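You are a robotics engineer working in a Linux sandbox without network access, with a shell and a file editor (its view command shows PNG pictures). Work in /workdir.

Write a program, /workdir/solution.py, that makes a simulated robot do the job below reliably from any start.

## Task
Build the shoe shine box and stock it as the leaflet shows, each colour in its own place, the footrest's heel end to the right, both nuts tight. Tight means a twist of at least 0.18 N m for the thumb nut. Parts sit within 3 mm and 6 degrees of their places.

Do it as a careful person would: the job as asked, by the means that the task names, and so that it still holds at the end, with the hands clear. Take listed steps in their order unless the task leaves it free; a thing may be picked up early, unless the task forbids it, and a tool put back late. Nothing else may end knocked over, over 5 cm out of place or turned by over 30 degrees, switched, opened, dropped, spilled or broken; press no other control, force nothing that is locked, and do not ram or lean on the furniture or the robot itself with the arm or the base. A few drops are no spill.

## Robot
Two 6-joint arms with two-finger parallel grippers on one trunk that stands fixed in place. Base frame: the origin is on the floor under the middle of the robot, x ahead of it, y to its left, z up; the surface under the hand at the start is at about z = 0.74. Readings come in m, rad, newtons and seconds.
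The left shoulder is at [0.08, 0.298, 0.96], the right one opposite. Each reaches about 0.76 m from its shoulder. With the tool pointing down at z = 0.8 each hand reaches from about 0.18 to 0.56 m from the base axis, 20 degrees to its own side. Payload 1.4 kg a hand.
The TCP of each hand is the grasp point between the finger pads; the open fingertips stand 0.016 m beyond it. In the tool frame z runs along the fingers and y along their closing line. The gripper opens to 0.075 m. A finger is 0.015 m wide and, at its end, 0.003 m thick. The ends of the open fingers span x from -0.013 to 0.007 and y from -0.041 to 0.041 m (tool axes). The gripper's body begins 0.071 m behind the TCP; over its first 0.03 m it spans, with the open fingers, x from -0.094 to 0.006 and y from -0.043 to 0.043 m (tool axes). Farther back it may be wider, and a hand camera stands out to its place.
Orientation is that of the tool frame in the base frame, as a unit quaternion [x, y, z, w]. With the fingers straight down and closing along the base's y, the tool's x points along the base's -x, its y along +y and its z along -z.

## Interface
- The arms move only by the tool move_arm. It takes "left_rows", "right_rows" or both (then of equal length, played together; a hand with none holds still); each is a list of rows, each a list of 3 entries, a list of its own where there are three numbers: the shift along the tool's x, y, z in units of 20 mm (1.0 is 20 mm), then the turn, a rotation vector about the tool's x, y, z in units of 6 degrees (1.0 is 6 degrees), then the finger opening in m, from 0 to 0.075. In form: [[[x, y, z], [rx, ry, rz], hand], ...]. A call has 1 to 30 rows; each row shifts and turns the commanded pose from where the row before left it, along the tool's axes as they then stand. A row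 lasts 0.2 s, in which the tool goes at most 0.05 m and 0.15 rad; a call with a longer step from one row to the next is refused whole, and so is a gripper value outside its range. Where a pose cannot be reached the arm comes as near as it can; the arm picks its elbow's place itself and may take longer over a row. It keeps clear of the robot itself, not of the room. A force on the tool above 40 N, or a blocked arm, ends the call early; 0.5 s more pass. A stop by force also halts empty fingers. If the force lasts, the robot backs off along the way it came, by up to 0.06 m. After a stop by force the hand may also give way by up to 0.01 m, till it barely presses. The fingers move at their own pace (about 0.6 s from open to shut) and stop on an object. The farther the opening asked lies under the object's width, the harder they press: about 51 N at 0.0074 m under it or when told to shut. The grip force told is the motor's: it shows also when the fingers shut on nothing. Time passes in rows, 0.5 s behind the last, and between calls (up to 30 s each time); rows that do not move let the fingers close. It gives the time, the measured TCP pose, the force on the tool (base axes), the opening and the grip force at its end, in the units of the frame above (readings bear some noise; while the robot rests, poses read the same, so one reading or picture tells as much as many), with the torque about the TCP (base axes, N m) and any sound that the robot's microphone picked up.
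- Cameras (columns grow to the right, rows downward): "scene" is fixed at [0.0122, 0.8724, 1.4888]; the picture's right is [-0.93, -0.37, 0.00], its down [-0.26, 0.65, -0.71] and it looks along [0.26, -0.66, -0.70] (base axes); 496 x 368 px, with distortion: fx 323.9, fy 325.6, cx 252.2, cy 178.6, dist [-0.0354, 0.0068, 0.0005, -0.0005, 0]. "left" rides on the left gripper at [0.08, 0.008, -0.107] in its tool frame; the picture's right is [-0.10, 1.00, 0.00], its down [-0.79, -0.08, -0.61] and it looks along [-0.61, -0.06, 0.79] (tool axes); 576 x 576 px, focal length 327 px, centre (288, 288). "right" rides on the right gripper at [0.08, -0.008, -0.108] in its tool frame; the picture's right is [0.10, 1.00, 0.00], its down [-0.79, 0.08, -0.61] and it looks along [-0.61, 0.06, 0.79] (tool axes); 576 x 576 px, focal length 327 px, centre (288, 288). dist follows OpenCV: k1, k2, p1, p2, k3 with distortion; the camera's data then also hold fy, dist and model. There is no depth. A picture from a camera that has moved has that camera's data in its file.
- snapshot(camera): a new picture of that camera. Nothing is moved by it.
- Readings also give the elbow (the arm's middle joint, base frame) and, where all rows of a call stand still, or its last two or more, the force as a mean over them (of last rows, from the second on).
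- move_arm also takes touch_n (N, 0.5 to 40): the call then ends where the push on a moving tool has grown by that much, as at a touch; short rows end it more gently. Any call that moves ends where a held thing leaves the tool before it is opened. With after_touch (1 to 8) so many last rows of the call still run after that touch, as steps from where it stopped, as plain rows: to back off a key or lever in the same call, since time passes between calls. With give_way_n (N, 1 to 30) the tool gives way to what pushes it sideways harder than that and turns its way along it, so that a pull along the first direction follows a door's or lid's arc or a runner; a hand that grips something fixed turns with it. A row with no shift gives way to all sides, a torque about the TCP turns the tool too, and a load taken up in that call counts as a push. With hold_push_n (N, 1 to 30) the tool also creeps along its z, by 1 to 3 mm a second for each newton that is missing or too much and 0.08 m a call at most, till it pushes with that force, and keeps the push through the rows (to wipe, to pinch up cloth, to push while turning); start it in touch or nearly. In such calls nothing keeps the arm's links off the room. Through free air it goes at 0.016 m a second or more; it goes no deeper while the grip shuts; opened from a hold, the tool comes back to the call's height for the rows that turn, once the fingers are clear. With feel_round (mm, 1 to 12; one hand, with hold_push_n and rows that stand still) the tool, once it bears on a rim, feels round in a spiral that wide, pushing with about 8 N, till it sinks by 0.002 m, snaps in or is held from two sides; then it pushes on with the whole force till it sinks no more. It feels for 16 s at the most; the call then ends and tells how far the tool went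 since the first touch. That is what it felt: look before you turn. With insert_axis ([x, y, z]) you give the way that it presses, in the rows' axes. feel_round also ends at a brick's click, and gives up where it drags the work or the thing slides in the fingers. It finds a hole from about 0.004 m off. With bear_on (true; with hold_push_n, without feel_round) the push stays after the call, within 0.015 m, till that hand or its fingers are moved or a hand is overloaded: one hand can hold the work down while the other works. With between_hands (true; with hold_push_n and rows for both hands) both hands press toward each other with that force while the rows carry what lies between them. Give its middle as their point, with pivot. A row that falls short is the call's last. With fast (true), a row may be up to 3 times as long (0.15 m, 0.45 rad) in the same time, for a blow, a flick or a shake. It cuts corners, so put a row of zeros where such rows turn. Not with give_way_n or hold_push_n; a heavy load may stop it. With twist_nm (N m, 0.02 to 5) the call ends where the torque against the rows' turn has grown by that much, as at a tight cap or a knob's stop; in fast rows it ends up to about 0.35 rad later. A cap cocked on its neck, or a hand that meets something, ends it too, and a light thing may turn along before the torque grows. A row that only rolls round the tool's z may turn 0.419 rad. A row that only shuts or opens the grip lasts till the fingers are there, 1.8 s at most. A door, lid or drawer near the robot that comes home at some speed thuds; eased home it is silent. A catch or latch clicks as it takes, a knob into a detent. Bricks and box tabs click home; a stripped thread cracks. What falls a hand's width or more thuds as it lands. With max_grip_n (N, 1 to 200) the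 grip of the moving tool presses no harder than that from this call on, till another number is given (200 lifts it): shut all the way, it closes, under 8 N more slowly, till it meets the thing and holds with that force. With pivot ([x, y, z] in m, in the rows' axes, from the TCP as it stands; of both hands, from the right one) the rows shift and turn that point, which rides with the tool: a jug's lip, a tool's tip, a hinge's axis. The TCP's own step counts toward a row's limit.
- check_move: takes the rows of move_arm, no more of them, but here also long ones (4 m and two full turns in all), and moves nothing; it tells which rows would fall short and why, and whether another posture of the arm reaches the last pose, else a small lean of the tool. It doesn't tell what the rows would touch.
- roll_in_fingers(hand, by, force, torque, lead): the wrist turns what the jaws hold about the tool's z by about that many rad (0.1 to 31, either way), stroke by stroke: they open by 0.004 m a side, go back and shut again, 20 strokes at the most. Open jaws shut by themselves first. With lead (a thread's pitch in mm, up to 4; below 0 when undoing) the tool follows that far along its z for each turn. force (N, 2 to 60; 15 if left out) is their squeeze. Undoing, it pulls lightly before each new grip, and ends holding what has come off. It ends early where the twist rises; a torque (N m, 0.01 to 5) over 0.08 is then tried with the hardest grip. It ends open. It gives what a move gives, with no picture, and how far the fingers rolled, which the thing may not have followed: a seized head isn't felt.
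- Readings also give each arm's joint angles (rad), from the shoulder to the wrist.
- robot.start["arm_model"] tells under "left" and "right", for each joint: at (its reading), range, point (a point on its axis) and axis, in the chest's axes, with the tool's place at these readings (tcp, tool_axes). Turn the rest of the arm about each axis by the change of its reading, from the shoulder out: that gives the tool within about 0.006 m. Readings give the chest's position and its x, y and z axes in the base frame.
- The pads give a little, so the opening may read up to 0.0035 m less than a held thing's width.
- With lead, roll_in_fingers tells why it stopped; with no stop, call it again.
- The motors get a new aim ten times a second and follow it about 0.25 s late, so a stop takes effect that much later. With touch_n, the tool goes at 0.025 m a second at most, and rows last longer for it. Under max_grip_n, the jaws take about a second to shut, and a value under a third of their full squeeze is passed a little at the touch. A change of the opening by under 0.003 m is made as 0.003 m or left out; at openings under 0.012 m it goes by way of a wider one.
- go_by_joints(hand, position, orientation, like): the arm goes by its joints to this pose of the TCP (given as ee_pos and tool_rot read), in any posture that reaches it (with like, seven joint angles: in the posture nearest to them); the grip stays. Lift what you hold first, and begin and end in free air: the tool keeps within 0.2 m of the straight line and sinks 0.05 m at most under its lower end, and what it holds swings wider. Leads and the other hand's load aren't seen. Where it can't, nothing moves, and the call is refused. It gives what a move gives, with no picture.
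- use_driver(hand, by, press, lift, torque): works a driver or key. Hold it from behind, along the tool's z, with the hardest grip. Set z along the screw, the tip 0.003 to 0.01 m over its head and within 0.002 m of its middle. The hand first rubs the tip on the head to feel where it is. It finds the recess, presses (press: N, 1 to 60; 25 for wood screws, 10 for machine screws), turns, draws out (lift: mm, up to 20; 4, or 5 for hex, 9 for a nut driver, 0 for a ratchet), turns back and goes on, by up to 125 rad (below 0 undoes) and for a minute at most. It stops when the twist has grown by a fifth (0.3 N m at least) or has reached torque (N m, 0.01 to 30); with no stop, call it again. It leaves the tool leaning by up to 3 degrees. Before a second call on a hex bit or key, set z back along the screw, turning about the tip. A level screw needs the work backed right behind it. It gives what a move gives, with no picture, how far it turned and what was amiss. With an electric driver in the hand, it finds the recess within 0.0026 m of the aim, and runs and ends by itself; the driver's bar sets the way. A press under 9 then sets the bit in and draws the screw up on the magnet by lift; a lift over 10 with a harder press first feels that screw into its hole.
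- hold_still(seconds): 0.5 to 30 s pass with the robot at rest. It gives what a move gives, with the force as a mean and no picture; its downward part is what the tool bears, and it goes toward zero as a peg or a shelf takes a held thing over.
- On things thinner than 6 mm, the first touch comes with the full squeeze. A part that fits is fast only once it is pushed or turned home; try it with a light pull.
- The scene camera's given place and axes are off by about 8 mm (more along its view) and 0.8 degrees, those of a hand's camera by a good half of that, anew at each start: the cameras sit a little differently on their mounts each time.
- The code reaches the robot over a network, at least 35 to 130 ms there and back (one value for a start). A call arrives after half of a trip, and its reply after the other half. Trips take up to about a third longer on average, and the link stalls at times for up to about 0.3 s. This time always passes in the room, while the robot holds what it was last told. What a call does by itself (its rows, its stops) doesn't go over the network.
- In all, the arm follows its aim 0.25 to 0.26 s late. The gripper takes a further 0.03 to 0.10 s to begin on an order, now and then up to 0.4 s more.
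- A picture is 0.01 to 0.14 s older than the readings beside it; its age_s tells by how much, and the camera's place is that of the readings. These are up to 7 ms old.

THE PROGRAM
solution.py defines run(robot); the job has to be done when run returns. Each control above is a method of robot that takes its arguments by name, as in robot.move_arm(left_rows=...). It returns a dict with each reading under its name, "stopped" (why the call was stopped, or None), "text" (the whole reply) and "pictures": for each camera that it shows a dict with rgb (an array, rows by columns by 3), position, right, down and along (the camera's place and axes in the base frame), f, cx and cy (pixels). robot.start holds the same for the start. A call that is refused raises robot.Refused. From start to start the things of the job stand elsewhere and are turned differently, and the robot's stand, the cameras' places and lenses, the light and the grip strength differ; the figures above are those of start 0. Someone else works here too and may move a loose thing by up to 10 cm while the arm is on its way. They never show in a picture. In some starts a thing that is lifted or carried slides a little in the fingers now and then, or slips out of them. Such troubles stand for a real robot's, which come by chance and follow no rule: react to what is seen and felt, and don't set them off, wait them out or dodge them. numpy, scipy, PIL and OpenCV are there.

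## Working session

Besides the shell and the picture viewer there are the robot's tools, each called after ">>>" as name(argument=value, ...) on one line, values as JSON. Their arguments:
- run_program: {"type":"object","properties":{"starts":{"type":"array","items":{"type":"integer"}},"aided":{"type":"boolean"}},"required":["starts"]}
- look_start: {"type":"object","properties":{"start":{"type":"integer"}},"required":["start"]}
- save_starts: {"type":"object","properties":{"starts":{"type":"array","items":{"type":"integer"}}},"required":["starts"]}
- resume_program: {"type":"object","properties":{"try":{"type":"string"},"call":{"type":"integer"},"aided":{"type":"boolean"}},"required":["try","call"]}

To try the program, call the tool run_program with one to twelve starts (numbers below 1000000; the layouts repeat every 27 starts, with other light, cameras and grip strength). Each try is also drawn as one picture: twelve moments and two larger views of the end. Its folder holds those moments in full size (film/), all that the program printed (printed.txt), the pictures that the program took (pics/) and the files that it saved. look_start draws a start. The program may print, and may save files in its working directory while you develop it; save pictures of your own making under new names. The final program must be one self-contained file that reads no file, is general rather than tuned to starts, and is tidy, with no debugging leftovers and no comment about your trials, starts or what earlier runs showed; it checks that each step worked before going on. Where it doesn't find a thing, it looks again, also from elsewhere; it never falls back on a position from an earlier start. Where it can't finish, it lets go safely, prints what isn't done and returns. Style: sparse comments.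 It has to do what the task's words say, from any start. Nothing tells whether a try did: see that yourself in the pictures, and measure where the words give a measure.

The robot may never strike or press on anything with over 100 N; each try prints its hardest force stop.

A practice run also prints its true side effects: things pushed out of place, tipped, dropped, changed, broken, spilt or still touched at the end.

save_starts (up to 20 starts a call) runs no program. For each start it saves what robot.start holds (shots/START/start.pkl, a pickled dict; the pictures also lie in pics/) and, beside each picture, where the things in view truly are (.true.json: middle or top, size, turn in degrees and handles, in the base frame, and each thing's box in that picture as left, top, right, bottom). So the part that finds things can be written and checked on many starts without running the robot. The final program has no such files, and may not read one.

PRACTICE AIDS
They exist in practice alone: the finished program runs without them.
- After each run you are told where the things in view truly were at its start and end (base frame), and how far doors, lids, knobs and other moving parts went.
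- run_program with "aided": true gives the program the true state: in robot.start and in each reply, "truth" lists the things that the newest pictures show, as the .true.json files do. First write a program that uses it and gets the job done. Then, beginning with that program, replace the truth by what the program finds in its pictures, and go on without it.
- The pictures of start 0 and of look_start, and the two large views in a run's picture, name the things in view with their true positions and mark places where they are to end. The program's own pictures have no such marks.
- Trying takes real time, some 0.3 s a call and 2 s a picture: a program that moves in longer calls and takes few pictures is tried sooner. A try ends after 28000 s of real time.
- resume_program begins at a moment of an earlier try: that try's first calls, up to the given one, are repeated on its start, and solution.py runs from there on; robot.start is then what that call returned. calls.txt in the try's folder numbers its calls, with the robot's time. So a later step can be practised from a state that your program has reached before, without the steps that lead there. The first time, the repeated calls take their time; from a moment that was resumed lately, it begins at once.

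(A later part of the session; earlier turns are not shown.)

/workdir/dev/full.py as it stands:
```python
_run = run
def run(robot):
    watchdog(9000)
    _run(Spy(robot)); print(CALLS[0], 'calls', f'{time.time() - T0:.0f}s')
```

```bash
cd /workdir && export OMP_NUM_THREADS=1 OPENBLAS_NUM_THREADS=1 && ./mk.sh dev/full.py && rm -rf tmp/src_v8 && cp -r src tmp/src_v8 && cat src/g_plan.py
```

```text
2820 solution.py


# ---------------------------------------------------------------- planning

PICK_GAP, FREE_GAP, BRINK = 0.012, 0.006, -0.232
Leg = namedtuple('Leg', 'merit arm grasp width skew twin spot taker', defaults=(None, None, (0, 0), np.eye(4), None, None))

# By how many degrees of lean and yaw the jaws may miss being square; shutting them squares the part.
SQUARE, SLIGHT, WIDE = ((0, 0),), ((0, 0), (-5, 0), (5, 0), (0, -5), (0, 5)), tuple(itertools.product((0, -12, 12), (0, -18, 18)))


class Trouble(Exception):
    """A step failed, and may be tried again."""


class Lost(Exception):
    """The job cannot go on."""


def least_gap(points, radii, bodies, cap=0.03):
    """For each row of balls, its distance from the table and the (shape, pose) bodies, up to the cap."""
    gaps = np.minimum(points[..., 2] - TABLE - radii, cap)
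    radii = np.broadcast_to(radii, gaps.shape)
    lo, hi = points.min((0, 1)) - cap - radii.max(), points.max((0, 1)) + cap + radii.max()
    for shape, pose in bodies:
        middle, half = apply(pose, shape.middle), (shape.hi - shape.lo) / 2
        if np.all(np.abs(middle - (lo + hi) / 2) < (hi - lo) / 2 + np.abs(pose[:3, :3]) @ half):
            local = (points - middle) @ pose[:3, :3]
            out = np.maximum(np.abs(local) - half, 0)
            outer = np.sqrt((out * out).sum(-1))
            near = outer - radii < gaps
            if near.any():
                d = shape.distance(local[near] + shape.middle)
                gaps[near] = np.minimum(gaps[near], np.where(d > 0, np.maximum(d, outer[near]), d) - radii[near])
    return gaps.min(1)


def skewed(tools, lean, yaw):
    if not lean and not yaw:
        return tools
    pads, tools = tools[..., :3, 3] + PAD * tools[..., :3, 2], np.array(tools)
    heading = about(2, np.arctan2(tools[..., 1, 1], tools[..., 0, 1]))
    tools[..., :3, :3] = about(2, yaw * DEG) @ heading @ about(1, lean * DEG) @ np.swapaxes(heading, -1, -2) @ tools[..., :3, :3]
    tools[..., :3, 3] = pads - PAD * tools[..., :3, 2]
    return tools


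def opening_for(width, gap, skew):
    return min(width + gap + 0.0007 * math.hypot(*skew), OPEN)


@cache
def lookout_grid():
    """Joint angles from which a hand's camera overlooks the table."""
    poses = np.array([frame(R=turn(EZ * swing * DEG)) @ tool_down(out, 0, z, yaw, pitch)
                      for swing in range(-65, 61, 12) for out in (0.17, 0.23, 0.29, 0.35, 0.41, 0.47) for z in (0.0, 0.07)
                      for yaw in range(-100, 101, 25) for pitch in (0, 12, 24, 36)])
    angles, room = solve_chain(poses)
    return angles[room > 0.1]


@cache
def make_zone(radius_mm, height_mm):
    s = Shape(None)
    s.rod(0, 0, 0, height_mm, radius_mm, ends=(0, 0), weight=0)
    return s.done()


@cache
def make_unseen():
    """Where things may stand before they have been found."""
    s = Shape(None)
    s.block(100, 1000, -900, 900, 740, 895, edges=False)
    s.block(640, 1000, -500, 500, 740, 1010, edges=False)
    s.solid([(x, y, z) for x, y in ((-200, -720), (1000, -390), (1000, -1200), (-200, -1200)) for z in (740, 1700)])
    return s.done()


@cache
def make_fence():
    """What lies beyond the right end of the table, in the aisle's frame."""
    s = Shape(None)
    s.block(-1000, 1000, -1400, -750, 0, 1000, edges=False)
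    return s.done()


class Planner(World):
    surveyed, daring, rng = False, False, np.random.default_rng(0)

    def solids(self, *but):
        fence = [(make_fence(), self.aisle)] if self.surveyed else []
        return [(t.shape, t.pose) for t in self.known(*but)] + [(make_trunk(), np.eye(4))] + fence

    def obstacles(self, arm, *but):
        unseen = [] if self.surveyed else [(make_unseen(), np.eye(4))]
        return self.solids(arm.held, *but) + unseen + self.other(arm).bodies(radius_mm=54)

    def clearance(self, arm, angles, bodies, gap=None):
        """How far the arm, with what it holds, keeps from the bodies at each row of joint angles."""
        T, joints, axes = chain(angles)
        balls = hand_balls(round((arm.gap if gap is None else gap) / MM))
        if arm.held:
            skin = apply(arm.held.local, arm.held.shape.skin[:160])
            balls = np.vstack([balls, np.c_[skin, np.full(len(skin), 2 * MM)]])
        links = [joints[:, 2] + k * (joints[:, 3] - joints[:, 2]) for k in np.linspace(0, 1, 6)] + [joints[:, 4] + MOTOR * axes[:, 4]]
        points = np.concatenate([carried(T, balls[:, :3]), np.stack(links, 1)], 1)
        return least_gap(apply(arm.stand, points), np.r_[balls[:, 3], [0.045] * len(links)], bodies)

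    def lifted(self, arm, angles, height):
        """Joint angles that hold the hand higher, tipped outward where it must be."""
        T, axis = raised(arm.tool_at(angles), height), chain(angles)[2][1]
        options, room = arm.solve(np.array([nudged(T, np.r_[0, 0, 0, -axis * tip * DEG]) for tip in range(0, 50, 4)]))
        return np.clip(options[np.argmax(np.minimum(room, 0.04))], *arm.limits(0.02))

    def route(self, arm, goal, wary=(), margin=0.022):
        """Corners of a free way to the goal's joint angles."""
        start, bodies, rng = arm.angles, self.obstacles(arm) + list(wary), np.random.default_rng(0)
        ends = self.clearance(arm, np.array([start, goal]), bodies)

        def shortfall(vias):
            path = between([start] + vias + [goal])
            way = np.r_[0, np.cumsum(np.linalg.norm(np.diff(chain(path)[0][:, :3, 3], axis=0), axis=1))]
            need = np.minimum(margin, np.minimum(ends[0] + 0.15 * way, ends[1] + 0.15 * (way[-1] - way)) - 0.002)
            return (need - self.clearance(arm, path, bodies)).max()

        def candidates():
            yield []
            lifts = sorted(itertools.product((0, 0.025, 0.05, 0.09, 0.14), repeat=2), key=sum)[1:]
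            for a, b in lifts:
                yield [self.lifted(arm, angles, h) for angles, h in ((start, a), (goal, b)) if h]
            for _ in range(120):
                a, b = (self.lifted(arm, angles, rng.uniform(0, 0.15)) for angles in (start, goal))
                middle = np.clip((a + b) / 2 + rng.normal(size=6) * (0.3, 0.25, 0.2, 0.15, 0.1, 0.4), *arm.limits(0.05))
                yield [a, self.lifted(arm, middle, rng.uniform(0, 0.08)), b]

        best = margin - 0.007, None
        for vias in candidates():
            best = min(best, (shortfall(vias), vias), key=lambda b: b[0])
            if best[0] <= 0:
                break
        if best[1] is None and wary:
            return self.route(arm, goal)
        if best[1] is None:
            raise Trouble(f'no free way for the {arm.name} arm')
        return np.array(best[1] + [goal])

    def lookout(self, arm, points, views, near, face=None):
        """Joint angles from which the points, or their face, are best seen in a way that the views do not yet show."""
        angles = lookout_grid()
        tools = arm.tool_at(angles)
        cameras = tools @ arm.lens
        rays = points - cameras[:, None, :3, 3]
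        x, far = rays @ cameras[:, :3, :3], np.linalg.norm(rays, axis=2)
        u, v = (x[..., k] / np.maximum(x[..., 2], 0.01) for k in (0, 1))
        worth = ((np.abs(u) < 0.8) & (v > -0.8) & (v < np.where(np.abs(u) < 0.17 * (not arm.held), 0.25, -0.17))) / np.maximum(far, near) ** 1.5
        if face is not None:
            worth *= (rays @ face / far) ** 2
        for view in views:
            angle = np.arccos(np.clip((rays * unit(points - view.eye)).sum(2) / far, -1, 1))
            worth *= 1 - view.sees(points, view.robot(), 15) * np.clip(0.95 - angle, 0.3, 1)
            worth[np.linalg.norm(cameras[:, :3, 3] - view.eye, axis=1) < 0.05] *= 0.3
        merit = worth.mean(1) * (1 - 0.04 * np.abs(angles - arm.angles).sum(1))
        merit[(tools[:, 0, 3] > 0.5) | (tools[:, 1, 3] * arm.side < 0.0)] = 0
        order = np.argsort(-merit)[:240]
        free = np.minimum(self.clearance(arm, angles[order], self.obstacles(arm), OPEN), 0.025)
        order = order[free >= free.max()][:30]

        def unhidden(k):
            hidden = [shape.hides(apply(inv(T), cameras[k, :3, 3]), apply(inv(T), points), 0) for shape, T in self.other(arm).bodies()]
            return merit[k] * (1 - np.any(hidden, 0).mean())

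        return angles[max(order, key=unhidden)]

    def hand_fit(self, arm, part, grips, pose, gap, skews=SQUARE, gone=()):
        """For each of the grips, how well it suits the part at this pose (below zero: not at all), and with which skew and twin."""
        square = pose @ part.twins[:, None] @ grips.grasps
        tools = np.array([skewed(square, *skew) for skew in skews])
        room = np.minimum(arm.solve(tools)[1], arm.solve(raised(tools, 0.03))[1] + 0.03)
        least_room, least_free = (0.02, -0.0015) if part.holder or self.daring else (0.05, 0.0009)
        merit = np.where((room > least_room) & (np.abs(square[..., 2, 1]) < 0.7), 0.3 + np.minimum(room, 0.3), -1.0)
        bodies = self.solids(part, *gone) + [(part.shape, pose)] * (len(grips.widths) > 1)
        for k, (lean, yaw) in enumerate(skews):
            for width in np.unique(grips.widths):
                balls = hand_balls(round(opening_for(width, gap, (lean, yaw)) / MM))
                for height, worth in ((0, 70), (0.01, 20), (0.035, 20)):
                    ok = (merit[k] > 0) & (grips.widths == width)
                    if ok.any():
                        free = least_gap(carried(raised(tools[k][ok], height), balls[:, :3]), balls[:, 3] * 1.06, bodies, 0.006)
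                        merit[k][ok] = np.where(free > least_free, merit[k][ok] + free * worth, -1)
            merit[k] *= 1 - 0.012 * math.hypot(lean, yaw) - 0.001 * (lean ** 2 + yaw ** 2)
        for miss in part.misses:
            merit[np.linalg.norm(tools[..., :3, 3] - miss, axis=-1) < 0.012] *= 0.6
        merit = merit.reshape(-1, len(grips.widths))
        return (merit.max(0), *np.divmod(merit.argmax(0), part.folds))

    def free_spots(self, part):
        """Poses in which the part can stand clear of everything else."""
        gaps, skin = self.floor_plan(part), part.shape.skin
        yaws = np.arange(0, 2 * math.pi / part.folds - 0.01, math.pi / 6)
        poses = np.array([flat(x, y, 0, yaw) for x in np.arange(0.24, 0.64, 0.02) for y in np.arange(-0.5, 0.51, 0.02) for yaw in yaws])
        poses = poses[gaps(carried(poses, skin[:60])).min(1) > 0.014]
        poses[:, 2, 3] = [self.ground(xy) for xy in poses[:, :2, 3]]
        return poses

    def choices(self, part):
        """The grips and skews with which the part may be taken as it lies."""
        if part.holder:
            return Grips(inv(part.local)[None], np.array([part.holder.gap]), np.zeros(1)), SQUARE
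        skews = SQUARE if part.folds == ROUND and part.upright else WIDE if self.daring else SLIGHT
        return part.usual if part.upright and not self.daring else part.spare, skews

    def ease(self, part, pose, gone=()):
        """How well a hand can take the part at this pose; below zero: not at all."""
        grips, skews = self.choices(part)
        return max(self.hand_fit(arm, part, grips, pose, PICK_GAP, skews, gone)[0].max() for arm in self.arms)

    def blocker(self, part, end):
        """A part that has to be set aside before a hand can take or push this one, or put it at the end."""
        movable = [p for p in self.known(part) if p in self.parts and (p.seat is None or p.kind in STOCK)]

        def fewest(pose, works):
            middle = apply(pose, part.shape.middle)
            near = sorted(movable, key=lambda p: np.linalg.norm(apply(p.pose, p.shape.skin) - middle - 0.03 * EZ, axis=1).min())[:4]
            return next((gone for n in range(3) for gone in itertools.combinations(near, n) if works(gone)), None)

        gone = fewest(part.pose, lambda gone: self.ease(part, part.pose, gone) > 0)
        if gone is None:
            gone = fewest(part.pose, lambda gone: self.plan_push(part, gone))
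        gone = gone or fewest(end, lambda gone: any(self.hand_fit(arm, part, part.usual, end, FREE_GAP, SQUARE, gone)[0].max() > 0 for arm in self.arms))
        return gone[0] if gone else None

    def swings(self, part):
        """Ways to swing a block by a square push near the end of a side: its poses, the spots pushed and the way they face."""
        centre, half = apply(part.pose, part.shape.middle), (part.shape.hi - part.shape.lo) / 2
        sides = (part.pose[:3, :3] * half).T[np.argsort(np.abs(part.pose[2, :3]))[:2]] * (1, 1, 0)
        for (a, b), i, j in itertools.product((sides, sides[::-1]), (1, -1), (1, -1)):
            face, lever = i * a, j * (b - 0.01 * unit(b))
            pivot = frame(centre - lever * (a @ a + b @ b) / (lever @ lever))
            step = np.sign(cross(face, lever)[2]) * 0.01 / norm(centre + lever - pivot[:3, 3])
            moves = np.array([pivot @ flat(0, 0, 0, k * step) @ inv(pivot) for k in range(-1, 14)])
            for n in (4, 5, 7, 9, 11, 13, 15):
                yield moves[:n] @ part.pose, carried(moves[:n], (centre + face + lever)[None])[:, 0], moves[:n, :3, :3] @ unit(face)

    def pusher(self, arm, part, bodies, poses, spots, faces):
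        """Poses of the shut tool that keep its tip on the spots or hooked over the edge above them, and their merit."""
        balls, heights = hand_balls(0), apply(part.pose, part.shape.skin)[:, 2]
        tips, rest, floor, top = balls[balls[:, 2] > -0.002], balls[:, 2] < -0.008, heights.min(), heights.max()
        heading = math.atan2(*(spots[0] - arm.stand[:3, 3])[1::-1]) / DEG
        ups = (0.018, 0.026, 0.034, 0.042) + (top - floor - 0.0065, top - floor - 0.01) * (part.kind == 'carton')
        options = np.array(list(itertools.product(ups, range(-40, 41, 10), (0, 20, 35, 45, 55, 62, 68, 75), (0, -45, 45, -80, 80))))
        tools = np.array([[tool_down(0, 0, 0, heading + yaw, tilt) @ flat(0, 0, 0, roll * DEG)] * len(spots) for _, yaw, tilt, roll in options])
        tools[..., 2, 3] += floor + options[:, :1] - (tools[..., 2, :3] @ tips[:, :3].T - tips[:, 3]).min(2)
        hooked, points = floor + options[:, 0] > top - 0.011, carried(tools[:, 0], tips[:, :3])
        proud = np.where(points[..., 2:] - 0.8 * tips[:, 3:] < top, points @ -faces.T + tips[:, 3:], -1)
        touching = np.take_along_axis(points, proud.argmax(1)[..., None], 1)
        tools[..., :2, 3] += (spots + tips[proud.argmax(1), 3:] * faces - touching)[..., :2]
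        tools[hooked, 0] = (tools[hooked, 0] + 3 * tools[hooked, 1]) / 4
        room = np.minimum(arm.solve(tools)[1].min(1), arm.solve(raised(tools[:, 0], 0.03))[1] + 0.03)
        tipping = np.where(hooked, 1.8 - 80 * (top - floor - options[:, 0]), options[:, 0] / ((spots[1] - apply(part.pose, part.shape.middle)) @ faces[1]))
        free = np.where((room > 0.04) & (tipping < 1.6) & (~hooked | ((tools[:, 0, :3, 2] @ faces.T).min(1) > 0.2)), 0.004, -1)
        for k in range(0, len(spots), 2):
            if (ok := free > 0).any():
                points = carried(tools[ok, k], balls[:, :3])
                free[ok] = np.min([free[ok], least_gap(points, balls[:, 3], bodies, 0.008) - 0.004,
                                   least_gap(points[:, rest], balls[rest, 3], [(part.shape, poses[k])], 0.004) + 0.0005], 0)
        merit = np.where(free > 0, 1 + np.minimum(room, 0.25) + 60 * free - 0.5 * tipping - 0.001 * np.abs(options[:, 3]), -1)
        return merit.max(), tools[merit.argmax()]

    def stretch(self, pose):
        """How much too far out a wrist has to go to take a block lengthwise."""
        return max(min(norm((apply(pose, k * EX) - arm.stand[:3, 3])[:2]) for arm in self.arms for k in (0.17, -0.17)) - 0.53, 0)

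    def plan_push(self, part, gone=()):
        """The arm, tool poses and part poses of a push that makes an awkward block easier to take; None if there is none."""
        def worth(pose):
            return max(self.ease(part, pose, gone), 0) - 15 * self.stretch(pose)

        if part.holder or part.kind not in LOOSE or (now := worth(part.pose)) > 0.55:
            return None
        gaps, options = self.floor_plan(part, *gone), []
        for poses, spots, faces in self.swings(part):
            if gaps(carried(poses[2:], part.shape.skin[:60])).min() > 0.006 and (gain := worth(poses[-1]) - now) > 0.2:
                for arm in self.arms:
                    merit, tools = self.pusher(arm, part, self.solids(part, *gone), poses, spots, faces)
                    options += [(2 * gain + merit - 0.01 * len(poses), arm, tools, poses[1:])] if merit > 0 else []
        return max(options, key=lambda option: option[0])[1:] if options else None

    def roomy_spots(self, part):
        spots = self.free_spots(part)
        out = np.min([np.linalg.norm(spots[:, :2, 3] - arm.stand[:2, 3], axis=1) for arm in self.arms], 0)
        cost = 0.5 * np.abs(out - 0.35) + 0.1 * np.linalg.norm(spots[:, :2, 3] - part.pose[:2, 3], axis=1) + self.rng.uniform(0, 0.02, len(spots))
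        return spots[np.argsort(cost - np.minimum(self.floor_plan(part)(spots[:, :3, 3]), 0.11))[:20]]

    def lying_spots(self, part):
        """Roomy spots with the part on one of its sides."""
        rests = [frame(R=turn(axis * k * math.pi / 2)) @ frame(-part.shape.middle) for axis in (EX, EY) for k in (1, -1)]
        return [spot @ raised(rest, -apply(rest, part.shape.skin)[:, 2].min()) for spot in self.roomy_spots(part)[:10] for rest in rests]

    def plan(self, part, end, stops, direct=True):
        """The next leg of the part's way: to the end, to a spot where it is taken anew, or into the other hand."""
        holder, (grips, skews) = part.holder, self.choices(part)
        if holder:
            picks = {arm: (np.array([1.0 if arm is holder else -1.0]), [0], [0]) for arm in self.arms}
        else:
            picks = {arm: self.hand_fit(arm, part, grips, part.pose, PICK_GAP, skews) for arm in self.arms}
        ends = {arm: self.hand_fit(arm, part, part.usual, end, FREE_GAP)[0] - part.usual.costs for arm in self.arms}
        able = [arm for arm in self.arms if picks[arm][0].max() > 0]

        def first_leg(pose, spot):
            legs = [Leg(-9, None)]
            for arm in able:
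                (pick, skew, here), (place, _, there) = picks[arm], self.hand_fit(arm, part, grips, pose, FREE_GAP)
                merit = np.where(np.minimum(pick, place) > 0, pick + place - grips.costs, -9)
                k = merit.argmax()
                twin = part.twins[here[k]]
                legs.append(Leg(merit[k], arm, twin @ grips.grasps[k], grips.widths[k], skews[skew[k]], part.twins[there[k]] @ inv(twin), spot))
            return max(legs, key=lambda leg: leg.merit)

        def second_leg(spot):
            fits = [(self.hand_fit(arm, part, part.usual, spot, PICK_GAP)[0], ends[arm]) for arm in self.arms]
            return max(np.where((pick > 0) & (place + part.usual.costs > 0), pick + place, -9).max() for pick, place in fits)

        def reached(arm, poses, grasps):
            return (arm.solve(poses[:, None, None] @ part.twins[::part.folds // 6 or 1, None] @ grasps)[1] > 0.1).any(1)

        leg = first_leg(end, None) if direct else Leg(-9, None)
        best = leg.merit + 0.5, leg
        if leg.merit > (0 if holder else 1.1):
            return leg
        spots = self.free_spots(part)
        first = second = np.full(len(spots), 9.0)
        for arm in able:
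            ok = picks[arm][0] > 0
            first = np.minimum(first, np.where(reached(arm, spots, grips.grasps[ok]), grips.costs[ok], 9).min(1))
        for arm in self.arms:
            ok = ends[arm] + part.usual.costs > 0
            second = np.minimum(second, np.where(reached(arm, spots, part.usual.grasps[ok]), part.usual.costs[ok], 9).min(1, initial=9))
        crowd = np.maximum(0.06 - self.floor_plan(part)(spots[:, :3, 3]), 0)
        detour = sum(np.linalg.norm(spots[:, :2, 3] - T[:2, 3], axis=1) for T in (part.pose, end))
        order = np.argsort(0.5 * first + second + 6 * crowd + detour + self.rng.uniform(0, 0.25, len(spots)))
        lying = self.lying_spots(part) if holder and self.daring else []
        for k, spot in enumerate([*stops, *spots[order[:24]], *lying]):
            leg = first_leg(spot, spot)
            if leg.merit > -9:
                merit = min(leg.merit + 1.5, second_leg(spot)) + 0.3 * (leg.merit - 1.5) + 0.6 * (k < len(stops))
                best = max(best, (max(merit, -8), leg), key=lambda option: option[0])
        if best[0] <= -8:
            legs = [self.handover(arm, part, grips, picks[arm], skews, ends[self.other(arm)]) for arm in able]
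            best = max([best] + [(leg.merit, leg) for leg in legs], key=lambda option: option[0])
        return best[1]

    def handover(self, giver, part, grips, picks, skews, ends):
        """The best leg that holds the part out in the air for the other hand."""
        taker, (pick, skew, here), back = self.other(giver), picks, frame(-0.04 * EZ)
        angles = self.rng.uniform(*giver.limits(0.15), (150000, 6))
        tools = giver.tool_at(angles)
        ok = (np.abs(tools[:, :3, 3] - (0.38, 0, 0.97)) < (0.13, 0.16, 0.08)).all(1) & (tools[:, 2, 2] < 0.3)
        angles, tools, options = angles[ok][:1200], tools[ok][:1200], []
        gives, takes = (np.argsort(-merit - self.rng.uniform(0, 0.4, len(merit))) for merit in (pick - grips.costs, ends + 0.1 * -part.usual.costs))
        for k in [k for k in gives if pick[k] > 0][:14]:
            grasp, hand = part.twins[here[k]] @ grips.grasps[k], make_hand(round(grips.widths[k] / MM) + 8)
            for j, twin in itertools.product(takes[:16], part.twins[::part.folds // 8 or 1]):
                D, balls = inv(grasp) @ twin @ part.usual.grasps[j], hand_balls(round((part.usual.widths[j] + PICK_GAP) / MM))
                points = carried(raised(np.array([D, D @ back, inv(back) @ D]), 2), balls[:, :3])
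                free = least_gap(points, balls[:, 3], [(shape, flat(0, 0, 2)) for shape in (hand, make_stalk())], 0.015).min()
                if free > 0.003:
                    room = np.minimum(np.minimum(taker.solve(tools @ D)[1], taker.solve(tools @ D @ back)[1]), giver.solve(tools @ back)[1])
                    for i in np.argsort(-room)[:3]:
                        if room[i] > 0.1:
                            merit = pick[k] - grips.costs[k] + 0.5 * ends[j] + 60 * free + 2 * min(room[i], 0.3)
                            options.append((merit, k, grasp, i, D, part.usual.widths[j]))
        fixed = self.solids(part)
        for merit, k, grasp, i, D, width in sorted(options, key=lambda option: -option[0])[:150]:
            pose, theirs = tools[i] @ inv(grasp), taker.solve(np.array([tools[i] @ D, tools[i] @ D @ back]))[0]
            if min(self.clearance(giver, angles[i:i + 1], fixed)[0], self.clearance(taker, theirs, fixed).min(),
                   self.clearance(taker, theirs, giver.bodies(angles[i], 50)[2:]).min(),
                   least_gap(apply(pose, part.shape.skin)[None], np.zeros(1), fixed)[0]) > 0.025:
                return Leg(merit, giver, grasp, grips.widths[k], skews[skew[k]], spot=pose, taker=Leg(merit, taker, grasp @ D, width))
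        return Leg(-9, None)

    def box_berth(self):
        """The pose, facing the robot, in which both arms reach the box best."""
        gaps, rim = self.floor_plan(self.box, *self.parts, front=BRINK), self.box.shape.skin
        poses = self.aisle @ np.array([flat(x, y, 0, yaw * DEG) for x in np.arange(-0.12, 0.1, 0.005)
                                       for y in np.arange(-0.04, 0.041, 0.01) for yaw in range(-114, -65, 4)])
        poses = np.concatenate([poses, [self.box.pose]])
        free, askew = gaps(carried(poses, rim)).min(1), wrap(np.arctan2(poses[:, 1, 0], poses[:, 0, 0]) + math.pi / 2)
        cost = 60 * np.maximum(0.016 - free, 0) + 20 * (free < 0.007) + askew ** 2
        for arm in self.arms:
            own, far, front = np.moveaxis(carried(poses, np.array([(-0.153, 0, 0), (0.14, -0.03, 0), (0.12, -0.063, 0)]) * (arm.side, 1, 1)), 1, 0)
            own, far = (np.linalg.norm((p - arm.stand[:3, 3])[:, :2], axis=1) for p in (own, far))
            cost += 150 * np.maximum(own - 0.4, 0) ** 2 + 10 * np.maximum(far - 0.5, 0) ** 2 + 100 * np.maximum(0.32 - front[:, 0], 0) ** 2
        cost[-1] -= 0.2
        return poses[cost.argmin()]

    def box_path(self, goal, gaps):
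        """Poses through which the box slides to the goal, and how far they keep from other things."""
        rng, rim = np.random.default_rng(0), self.box.shape.skin[:200]
        a = np.r_[self.box.pose[:2, 3], yaw_of(self.box.pose)]
        b = np.r_[goal[:2, 3], a[2] + wrap(yaw_of(goal) - a[2])]
        best = -np.inf, None, None
        for trial in range(400):
            spot = apply(self.aisle, rng.normal(size=3) * (0.03, 0.02, 0))[:2]
            vias = [np.r_[spot, a[2] + k * (b[2] - a[2])] for k in np.sort(rng.choice([0, 0.1, 0.25, 0.75, 0.9, 1], trial % 3, False))]
            way = between(np.array([a] + vias + [b]) * (1, 1, 0.16), 0.008)
            poses = np.tile(flat(0, 0, TABLE), (len(way), 1, 1))
            poses[:, :2, 3], poses[:, :3, :3] = way[:, :2], about(2, way[:, 2] / 0.16)
            free = gaps(carried(poses, rim)).min(1)
            least = (free + np.maximum(0.015 - free[0] - 0.002 * np.arange(len(free)), 0)).min()
            merit = min(least, 0.016) + 0.1 * np.minimum(free, 0.03).mean() - 0.0001 * len(way)
            best = max(best, (merit, poses, least), key=lambda row: row[0])
        return best[1:]

    def box_grip(self, path):
        """The arm and grasp that take the box farthest along the path, and how far."""
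        options, (grasps, widths, costs) = [], self.box.usual
        for arm in self.arms:
            fit = self.hand_fit(arm, self.box, self.box.usual, path[0], PICK_GAP)[0] - costs
            room = arm.solve(path[:, None] @ grasps)[1]
            lasts = np.cumprod(room > 0.08, axis=0).sum(0)
            options += [(lasts[k] / len(path) + 0.2 * fit[k], arm, k, lasts[k]) for k in np.flatnonzero((fit > 0) & (lasts > 1))]
        best = 0, None, None, 0
        for merit, arm, k, lasts in sorted(options, key=lambda o: -o[0])[:40]:
            if merit > best[0]:
                angles = arm.solve(path[:lasts] @ grasps[k])[0]
                free = np.cumprod(self.clearance(arm, angles, self.solids(self.box, *self.cargo), widths[k]) > 0.008).sum()
                best = max(best, (merit - (lasts - free) / len(path), arm, k, free), key=lambda o: o[0])
        if best[3] < 2:
            raise Trouble('the box cannot be reached')
        return best[1:]
```

```bash
cd /workdir && export OMP_NUM_THREADS=1 OPENBLAS_NUM_THREADS=1 && cat src/h_job.py && cat dev/top2.py && timeout 200 python3 dev/top2.py 4
```

```text
# ---------------------------------------------------------------- handling

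def patch(pose, x0, x1, y0, y1, step=0.05):
    return apply(pose, np.array([(x, y, 0.03) for x in np.arange(x0, x1 + 0.001, step) for y in np.arange(y0, y1 + 0.001, step)]))


class Handler(Planner):
    def go(self, arm, path, pace, **options):
        stopped = arm.glide(path, pace, **options)
        if stopped:
            raise Trouble(f'the {arm.name} arm was stopped: {stopped}')

    def travel(self, arm, angles, opening=None, wary=()):
        """Go by a free way, with the fingers at the narrower of their old and new openings."""
        change = 0 if opening is None else opening - arm.opening
        if change < 0:
            arm.grip(opening)
        self.go(arm, self.route(arm, angles, wary), 0.034)
        if change > 0:
            arm.grip(opening)

    def slide(self, arm, *poses, pace=0.02, **options):
        self.go(arm, arm.line(*poses), pace, **options)

    def rise(self, arm, height):
        self.slide(arm, arm.tool_at(self.lifted(arm, arm.angles, height)), pace=0.025)

    def park(self, arm):
        home = arm.solve(tool_down(0.25, 0.44 * arm.side, 1.02, 20 * arm.side, 8))[0]
        if np.abs(home - arm.angles).max() > 0.1:
            self.travel(arm, home)

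    def overlook(self, arm, points, views, count, near=0.33):
        self.park(self.other(arm))
        for _ in range(count):
            self.travel(arm, self.lookout(arm, points, views, near), None if arm.held else OPEN)
            views.append(self.picture(arm))
            for thing in [self.box] + self.trays if self.surveyed else ():
                self.track(views[-1], thing)

    def survey(self):
        views = []
        for arm in self.arms:
            arm.anchor()
            self.belief.reset(arm.hand.span, spread(0.2, 0.2, 0.05, 0.05))
        for _ in range(3):
            for arm in self.arms:
                own = [v for v in views if v.arm is arm]
                self.overlook(arm, patch(flat(0, 0.1 * arm.side, TABLE), 0.3, 0.65, -0.3, 0.3), own, 4, 0.5)
                arm.white = table_colour(own)
                views += own[-4:]
            if self.find_box(views):
                self.revisit(views, [self.box])
                if self.find_trays(views):
                    break
        else:
            raise Trouble('the box and the trays were not found')
        for arm, tray in zip(self.arms[::-1], self.trays[::-1]):
            self.overlook(arm, patch(tray.pose, -0.2, 0.3, -0.15, 0.15), views, 4)
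        self.calibrate(views)
        for _ in range(3):
            self.find_parts(views)
            for arm in self.arms if any(p.local is None for p in self.parts) else ():
                self.overlook(arm, patch(self.aisle, -0.15, 0.35, *sorted((0, 0.6 * arm.side))), views, 3)
        self.surveyed = True
        return views

    def find_parts(self, views):
        missing = [p for p in self.parts if p.local is None]
        for part in missing * 2:
            if part.local is None:
                self.find(part, views, (self.aisle, -0.19, 0.42, -0.65, 0.65))
        for kind in {'brush', 'jar'} & {p.kind for p in missing}:
            self.tell_colours(kind, views)

    def lose(self, part):
        part.last, part.seat = apply(part.pose, part.shape.middle), None
        if part.holder:
            part.holder.held = None
        part.parent = part.local = None

    def review(self, views, around, *but):
        """Find anew the loose parts around a point that no longer fit the pictures."""
        near = [p for p in self.known(*but) if p in self.parts and p.seat is None and not p.holder and norm((p.pose[:3, 3] - around)[:2]) < 0.18]
        for part in sorted(near, key=lambda p: -p.shape.reach):
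            pose, base = part.pose, part.parent
            if not self.recheck(part, views) and not self.find_near(part, views, apply(pose, part.shape.middle), 0.07):
                self.put(part, pose, part.doubt(2, 1, 1, 2), base)

    def seek(self, part):
        """Look for a part around where it last was, farther and farther out."""
        around, views = self.aisle[:3, 3] if part.last is None else part.last, []
        arms = sorted(self.arms, key=lambda arm: norm(around - arm.stand[:3, 3]))
        for reach, count in ((0.05, 1), (0.09, 2), (0.2, 2), (0.3, 2)):
            for arm in arms[:count]:
                self.overlook(arm, patch(flat(*around[:2], TABLE), *(-1.6 * reach, 1.6 * reach) * 2, 0.4 * reach), views, 4 - count // 2, 0.24)
            found = self.find_near(part, views, around, reach)
            save(f'seek{CALLS[0]}', (self, views, part))
            self.review(views, around, part)
            if found:
                return
        raise Lost(f'the {part.name} was not found')

    def seek_box(self):
        views = []
        for arm in self.arms * 2:
            self.overlook(arm, patch(self.box.pose, -0.2, 0.2, -0.15, 0.15), views, 2, 0.4)
            if self.track(views[-1], self.box, 0.65, spread(4, 0, 0, 2)) or (self.find_box(views) and self.track(views[-1], self.box)):
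                return
        raise Lost('the box was not found')

    def approach(self, arm, part, tool, opening):
        """Go above the tool's pose and look at the part from there; tells how far above."""
        self.park(self.other(arm))
        top = apply(part.pose, part.shape.skin)[:, 2].max()
        hover = max(0.04, top - tool[2, 3] + 0.035)
        zone = make_zone(round(100 + part.shape.reach / MM), round((top - TABLE) / MM - 10)), flat(*part.pose[:2, 3], TABLE)
        self.travel(arm, self.lifted(arm, arm.solve(tool)[0], hover), opening, [zone])
        view = self.picture(arm)
        for thing in self.trays + [self.box] * (part is not self.box):
            self.track(view, thing)
        if not self.track(view, part, 0.5, part.doubt(6, 1, 1 if part.upright else 4, 5) + part.lengthwise(part.pose)):
            self.seek_box() if part is self.box else self.lose(part)
            raise Trouble(f'the {part.name} is not where it was')
        return hover

    def push(self, part, arm, tools, poses):
        hover = self.approach(arm, part, tools[0], 0)
        moved = flat(*part.pose[:2, 3], 0, offset(part.pose, poses[0])[5]) @ flat(*-poses[0, :2, 3], 0)
        self.slide(arm, raised(moved @ tools[0], 0.6 * hover), moved @ tools[0])
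        log('at push', offset(arm.pose, moved @ tools[0]) * 1e3, part.pose[:3, 3] * 1e3, yaw_of(part.pose) / DEG)
        self.slide(arm, *moved @ tools[1:], moved @ tools[-2], pace=0.008, learn=False)
        self.put(part, moved @ poses[-1], part.doubt(5, 0.5, 0.5, 6))
        self.rise(arm, hover)
        self.see_landed(self.picture(arm), part, moved @ poses)
        log('pushed', part.local is not None and offset(part.pose, moved @ poses[-1]) * 1e3)

    def grasp(self, arm, part, grasp, width, skew=(0, 0)):
        opening = opening_for(width, PICK_GAP, skew)
        hover = self.approach(arm, part, skewed(part.pose @ grasp, *skew), opening)
        tool = skewed(part.pose @ grasp, *skew)
        if arm.solve(tool)[1] < 0.005:
            raise Trouble(f'the {part.name} is too far off for this grasp')
        shallow = apply(tool, TIP * EZ)[2] - self.ground(tool[:2, 3]) < 0.002 and part.kind != 'nut'
        self.slide(arm, raised(tool, 0.6 * hover), raised(tool, -0.002 * shallow))
        miss = offset(arm.pose, tool)
        log('at grasp', part.name, miss * 1e3)
        if 0.003 < norm(miss[:3]) < 0.008 or (part.kind == 'nut' and norm(miss[:3]) > 0.002):
            self.slide(arm, raised(tool, 0.006), tool, pace=0.008)
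            log('again', offset(arm.pose, tool) * 1e3)
        if norm(offset(arm.pose, tool)[:3]) < 0.008:
            arm.grip(0, max_grip_n=part.squeeze)
        log('gripped', arm.gap * 1e3, arm.squeeze, offset(arm.pose, tool) * 1e3)
        if arm.opening or not -min(0.005, width / 2) < arm.gap - width < 0.005:
            arm.anchor()
            arm.grip(opening)
            self.rise(arm, hover)
            part.misses.append(tool[:3, 3])
            self.seek_box() if part is self.box else self.lose(part)
            raise Trouble(f'the {part.name} was missed')

    def move_box(self):
        """Slide the box to where both arms reach it."""
        goal, (grasps, widths, _) = self.box_berth(), self.box.usual
        d = offset(goal, self.box.pose)
        log('box off', d * 1e3)
        if norm(d[:3]) < 0.012 and abs(d[5]) < 4 * DEG:
            self.berth = self.box.pose
            return True
        path, free = self.box_path(goal, self.floor_plan(self.box, *self.cargo, front=BRINK))
        arm, k, count = self.box_grip(path)
        log('path', len(path), free * 1e3, arm.name, k // 14, k % 14, count)
        self.grasp(arm, self.box, grasps[k], widths[k])
        if norm(offset(path[0], self.box.pose)[:3]) < 0.015:
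            hold = inv(self.box.pose) @ arm.pose
            stopped = arm.glide(arm.solve(path[1:count] @ hold)[0], 0.016, learn=False)
            aim = end = path[count - 1] @ hold
            for _ in range(3):
                d = offset(end, arm.pose) * (1, 1, 0, 0, 0, 1)
                log('dragged', offset(end, arm.pose) * 1e3, arm.force)
                if stopped or norm(d[:3]) > 0.04 or (norm(d[:3]) < 0.004 and abs(d[5]) < 1.5 * DEG):
                    break
                aim = nudged(aim, d)
                stopped = arm.glide(arm.line(aim), 0.016, learn=False)
            arm.anchor()
            pose = arm.pose @ inv(hold)
            self.put(self.box, flat(*pose[:2, 3], TABLE, yaw_of(pose)), spread(6, 0, 0, 3))
        arm.grip(widths[k] + PICK_GAP)
        self.rise(arm, 0.07)
        if not self.track(self.picture(arm), self.box, slack=spread(15, 0, 0, 8)):
            self.seek_box()

    def take_hold(self, arm, part, grasp, scale):
        slip = offset(inv(arm.pose) @ part.pose @ grasp, np.eye(4)) * (1, 0, 1, 0, 1, 0)
        self.put(part, arm.pose @ nudged(np.eye(4), slip) @ inv(grasp), np.zeros((6, 6)), arm)
        arm.held, part.seat, part.holds, part.unsure = part, None, [part.local], False
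        self.loosen_in_hand(part, scale)

    def pick(self, part, leg):
        self.grasp(leg.arm, part, leg.grasp, leg.width, leg.skew)
        self.take_hold(leg.arm, part, leg.grasp, 2 if any(leg.skew) or not part.upright else 1)
        self.rise(leg.arm, 0.04)
        self.follow(self.picture(leg.arm), part)
        log('in hand', offset(part.local @ leg.grasp, np.eye(4)) * 1e3)

    def loosen_in_hand(self, part, scale):
        M = moved_to(part.local[:3, 3], PAD * EZ)
        self.belief.widen(part.span, M @ np.diag([1.2 * MM, 0.3 * MM, 1.2 * MM, 0.4 * DEG, 1.5 * DEG, 0.5 * DEG]) ** 2 @ M.T * scale ** 2)

    def follow(self, view, part):
        """Fit a held part, which may have slid or swung in the fingers; tells whether it fits, or None if it is hidden."""
        arm = part.holder
        if arm.gap < 0.002:
            raise Trouble(f'the {part.name} slipped out')
        tool, own, holds = arm.pose, view.arm is arm, part.holds + [part.local]
        pads, across = apply(tool, PAD * EZ), tool[:3, 1]

        def handicap(pose):
            slips = [offset(pose @ inv(hold) @ frame(PAD * EZ), tool @ frame(PAD * EZ)) for hold in holds]
            return min(15 * max(norm(d[:3]) - 0.009, 0) + max(norm(d[3:]) - 0.1, 0.25 * norm(d[3:])) for d in slips)

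        down, leans = across * across[2] - EZ, (0, -4, 4, -8, 8) if part.kind == 'dauber' else (0,)
        starts = [frame(pads + down * sink, turn((across * swing + cross(across, down) * lean) * DEG)) @ frame(-pads) @ part.pose
                  for sink in (0, 0.007, 0.014) for swing in (-18, -9, 0, 9, 18) for lean in leans[:1 if sink else 5]]
        starts += [tool @ hold for hold in part.holds]
        M = moved_to(part.pose[:3, 3], pads) @ np.kron(np.eye(2), tool[:3, :3])
        S = M @ np.diag([3.5 * MM, 0.4 * MM, 3.5 * MM, 1 * DEG, 4 * DEG, 1 * DEG]) ** 2 @ M.T
        # A hand's own camera sees a divider edge on.
        S += 2 * part.lengthwise(part.pose) * (part.kind in DIVIDERS)
        moved = not (own and part.kind in DIVIDERS) and self.refit(view, part, starts, S, handicap)
        fits = self.track(view, part, 0.4)
        part.holds, part.unsure = holds if moved else part.holds, own and (part.unsure or moved or fits is False)
        return fits

    def observe(self, arm, mates=(), strained=False, across=False):
        """Look at the held part and the box; tells whether the box is where it was."""
        view, part = self.picture(arm, strained), arm.held
        seen = self.track(view, self.box, 0.45, spread(2, 0, 0, 1))
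        for thing in self.trays + list(mates):
            self.track(view, thing)
        fits = self.follow(view, part)
        if seen is not False and (across or part.unsure) and not self.look_across(part, mates) and fits is False:
            part.local = part.holds[0]
            raise Trouble(f'the {part.name} has shifted in the fingers')
        return seen

    def side_view(self, arm, part, face):
        self.travel(arm, self.lookout(arm, apply(part.pose, part.shape.skin[:30]), [], 0.16, face), OPEN)
        return self.picture(arm)

    def look_across(self, part, mates):
        """Let the other hand's camera tell what the holder's hardly can: how far off the part is, and how it is tilted."""
        arm, fits = self.other(part.holder), None
        with suppress(Trouble):
            view = self.side_view(arm, part, part.holder.pose[:3, 1])
            if (seen := self.track(view, self.box, 0.7)) is False:
                self.belief.shake(arm, 20)
                seen = self.track(view, self.box, 0.5)
            if seen is not False:
                for thing in self.trays + list(mates):
                    self.track(view, thing)
                fits = self.follow(view, part)
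        self.park(arm)
        return fits

    def see_landed(self, view, part, landings):
        """See whether the part stayed where it was let go, or sank to one of the landings."""
        before = part.pose
        if self.track(view, self.box, 0.45, spread(2, 0, 0, 1)) is False and part.parent is self.box:
            return self.seek_box()
        for tray in self.trays:
            self.track(view, tray)
        self.refit(view, part, part.pose @ inv(before) @ landings, part.doubt(1, 1, 1, 1))
        if self.track(view, part, 0.5, part.doubt(3, 3, 2, 3)) is False:
            self.lose(part)

    def release(self, part, base, landings):
        arm, drop = part.holder, landings[0][2, 3] - part.pose[2, 3]
        down = abs(drop) < 0.0045
        self.put(part, raised(part.pose, drop * down), part.doubt(1.5, 0.6 if down else 1.5, 1.5, 1.5), base)
        arm.held, bodies, width = None, self.obstacles(arm, part), arm.gap
        gaps = [g for g in (0.02, 0.014, 0.01) if self.clearance(arm, arm.angles[None], bodies, min(width + g, OPEN))[0] > 0.0012]
        arm.grip(width + (gaps + [FREE_GAP])[0])
        self.rise(arm, max(0.035, apply(part.pose, part.shape.skin)[:, 2].max() - arm.pose[2, 3] + 0.03))
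        self.see_landed(self.picture(arm), part, landings)
        if part.kind in DIVIDERS and part.parent is self.box:
            self.loosen(part, spread(0.3, 1, 0.5, 0))
            self.see_landed(self.side_view(arm, part, part.pose[:3, 1]), part, landings)

    def put_down(self, part, spot):
        arm = part.holder
        self.travel(arm, self.lifted(arm, arm.solve(raised(spot, 0.005) @ inv(part.local))[0], 0.028))
        try:
            self.observe(arm)
        except Trouble:
            if arm.gap < 0.002:
                raise
        self.slide(arm, raised(spot, 0.008) @ inv(part.local), raised(spot, -0.003) @ inv(part.local), pace=0.008)
        arm.anchor()
        self.release(part, None, [spot])

    def hand_over(self, part, leg):
        giver, (_, taker, grasp, width) = leg.arm, leg.taker[:4]
        self.travel(giver, giver.solve(leg.spot @ leg.grasp)[0])
        self.follow(self.picture(giver), part)
        self.travel(taker, taker.solve(part.pose @ grasp @ frame(-0.04 * EZ))[0], width + PICK_GAP)
        if self.track(self.picture(taker), part, 0.45, part.doubt(3, 3, 2, 2)) is False or giver.gap < 0.002:
            raise Trouble(f'the {part.name} is not where it should be held')
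        self.slide(taker, part.pose @ grasp @ frame(-0.025 * EZ), part.pose @ grasp, pace=0.012)
        log('taking', offset(taker.pose, part.pose @ grasp) * 1e3)
        taker.grip(0, max_grip_n=part.squeeze)
        log('taken', taker.gap * 1e3, giver.gap * 1e3)
        if not -min(0.005, width / 2) < taker.gap - width < 0.005:
            taker.grip(width + PICK_GAP)
            self.slide(taker, taker.pose @ frame(-0.04 * EZ))
            raise Trouble(f'the {part.name} was missed')
        self.take_hold(taker, part, grasp, 2.5)
        giver.held = None
        giver.grip(giver.gap + 0.008)
        self.slide(giver, giver.pose @ frame(-0.04 * EZ), pace=0.012)
        self.park(giver)
        self.follow(self.picture(taker), part)

    def regain(self):
        """After trouble: stop pushing, see what is still held and get clear."""
        for arm in self.arms:
            arm.anchor()
            if arm.held and arm.gap < 0.002:
                self.lose(arm.held)
            if not arm.held and not arm.opening:
                arm.grip(arm.gap + PICK_GAP)
            if self.clearance(arm, arm.angles[None], self.obstacles(arm))[0] < 0.012:
                arm.glide(arm.line(arm.tool_at(self.lifted(arm, arm.angles, 0.045))), 0.015)
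exec(open('/workdir/dev/mock.py').read())
def top(job,label,extra=()):
    im=np.full((400,400,3),255,np.uint8); a=job.right.stand[:2,3]
    px=lambda p:np.rint(np.c_[200-(p[:,1]-a[1]-.02)*750,400-(p[:,0]-.36)*750]).astype(np.int32)
    for t in job.known():
        for h in t.shape.hulls:
            c=(200,0,0) if t.name=='blue carton' else (0,150,0) if t.name=='green carton' else (0,0,200) if t.name=='flask' else (90,90,90)
            cv2.polylines(im,[cv2.convexHull(px(apply(t.pose,h)))],True,c,1,cv2.LINE_AA)
    for sh,T in extra:
        for h in sh.hulls: cv2.polylines(im,[cv2.convexHull(px(apply(T,h)))],True,(0,160,255),1,cv2.LINE_AA)
    for r in (.6,.7,.775): cv2.circle(im,tuple(px(a[None])[0].tolist()),int(r*750),(200,200,200),1,cv2.LINE_AA)
    cv2.putText(im,label,(5,18),0,.6,(0,0,0),2); return im
if sys.argv[0].endswith('top2.py'):
    L=layouts(); ims=[]
    for l in map(int,sys.argv[1:]):
        job=fresh(restore(f'/workdir/runs/{L[l]}/box.pk')); ims.append(top(job,str(l)))
        print(l,[(p.name[:5],round(norm((p.pose[:3,3]-job.right.stand[:3,3])[:2]),3),round(wrap(yaw_of(p.pose)-math.atan2(*(p.pose[:3,3]-job.right.stand[:3,3])[1::-1]),math.pi)/DEG)) for p in job.parts if p.kind in('carton','flask')])
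    mont(ims,'/workdir/tmp/a.png',4,1)
4 [('flask', 0.586, 7), ('blue ', 0.581, -2), ('green', 0.77, 64)]
```

View /workdir/tmp/a.png

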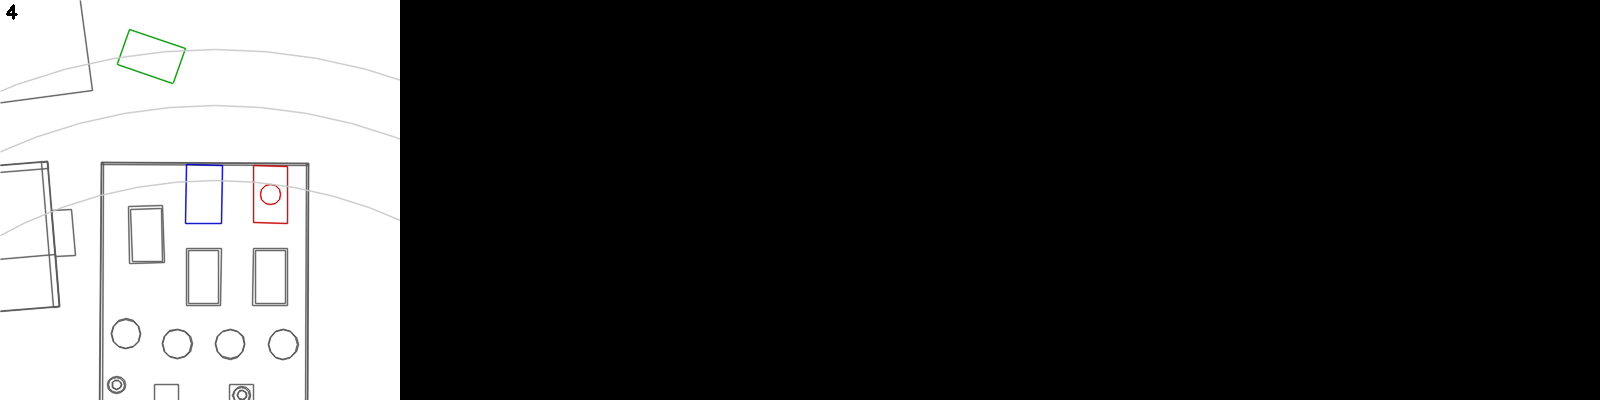

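>>> look_start(start=4)

```text
clock: 0.0
left_ee_pos: [0.2874, 0.1707, 1.0293]
left_tool_rot: [0.0, 1.0, -0.004, 0.001]
left_force: [0.6, 0.9, -0.5]
left_torque: [0.01, -0.01, -0.02]
left_finger_gap: 0.075
left_finger_force: 0.0
left_joint angles: [0.44, 0.12, 0.0, 1.501, 1.515, 1.564, 0.44]
left_elbow: [0.1071, 0.2778, 1.2219]
right_ee_pos: [0.2733, -0.4485, 1.0008]
right_tool_rot: [0.003, 1.0, -0.008, 0.0]
right_force: [1.5, -0.3, 0.1]
right_torque: [-0.01, 0.06, 0.04]
right_finger_gap: 0.075
right_finger_force: 0.0
right_joint angles: [-0.515, 0.091, 0.0, 1.648, 1.396, 1.585, -0.51]
right_elbow: [0.0981, -0.322, 1.2234]
chest position: [0.0001, -0.0001, 0.9602]
chest axes: [[1.0, -0.0004, 0.0], [0.0004, 1.0, 0.0], [0.0, 0.0, 1.0]]
pictures: runs/032_start4/pics/000_scene.png, runs/032_start4/pics/000_right.png, runs/032_start4/pics/000_left.png
```

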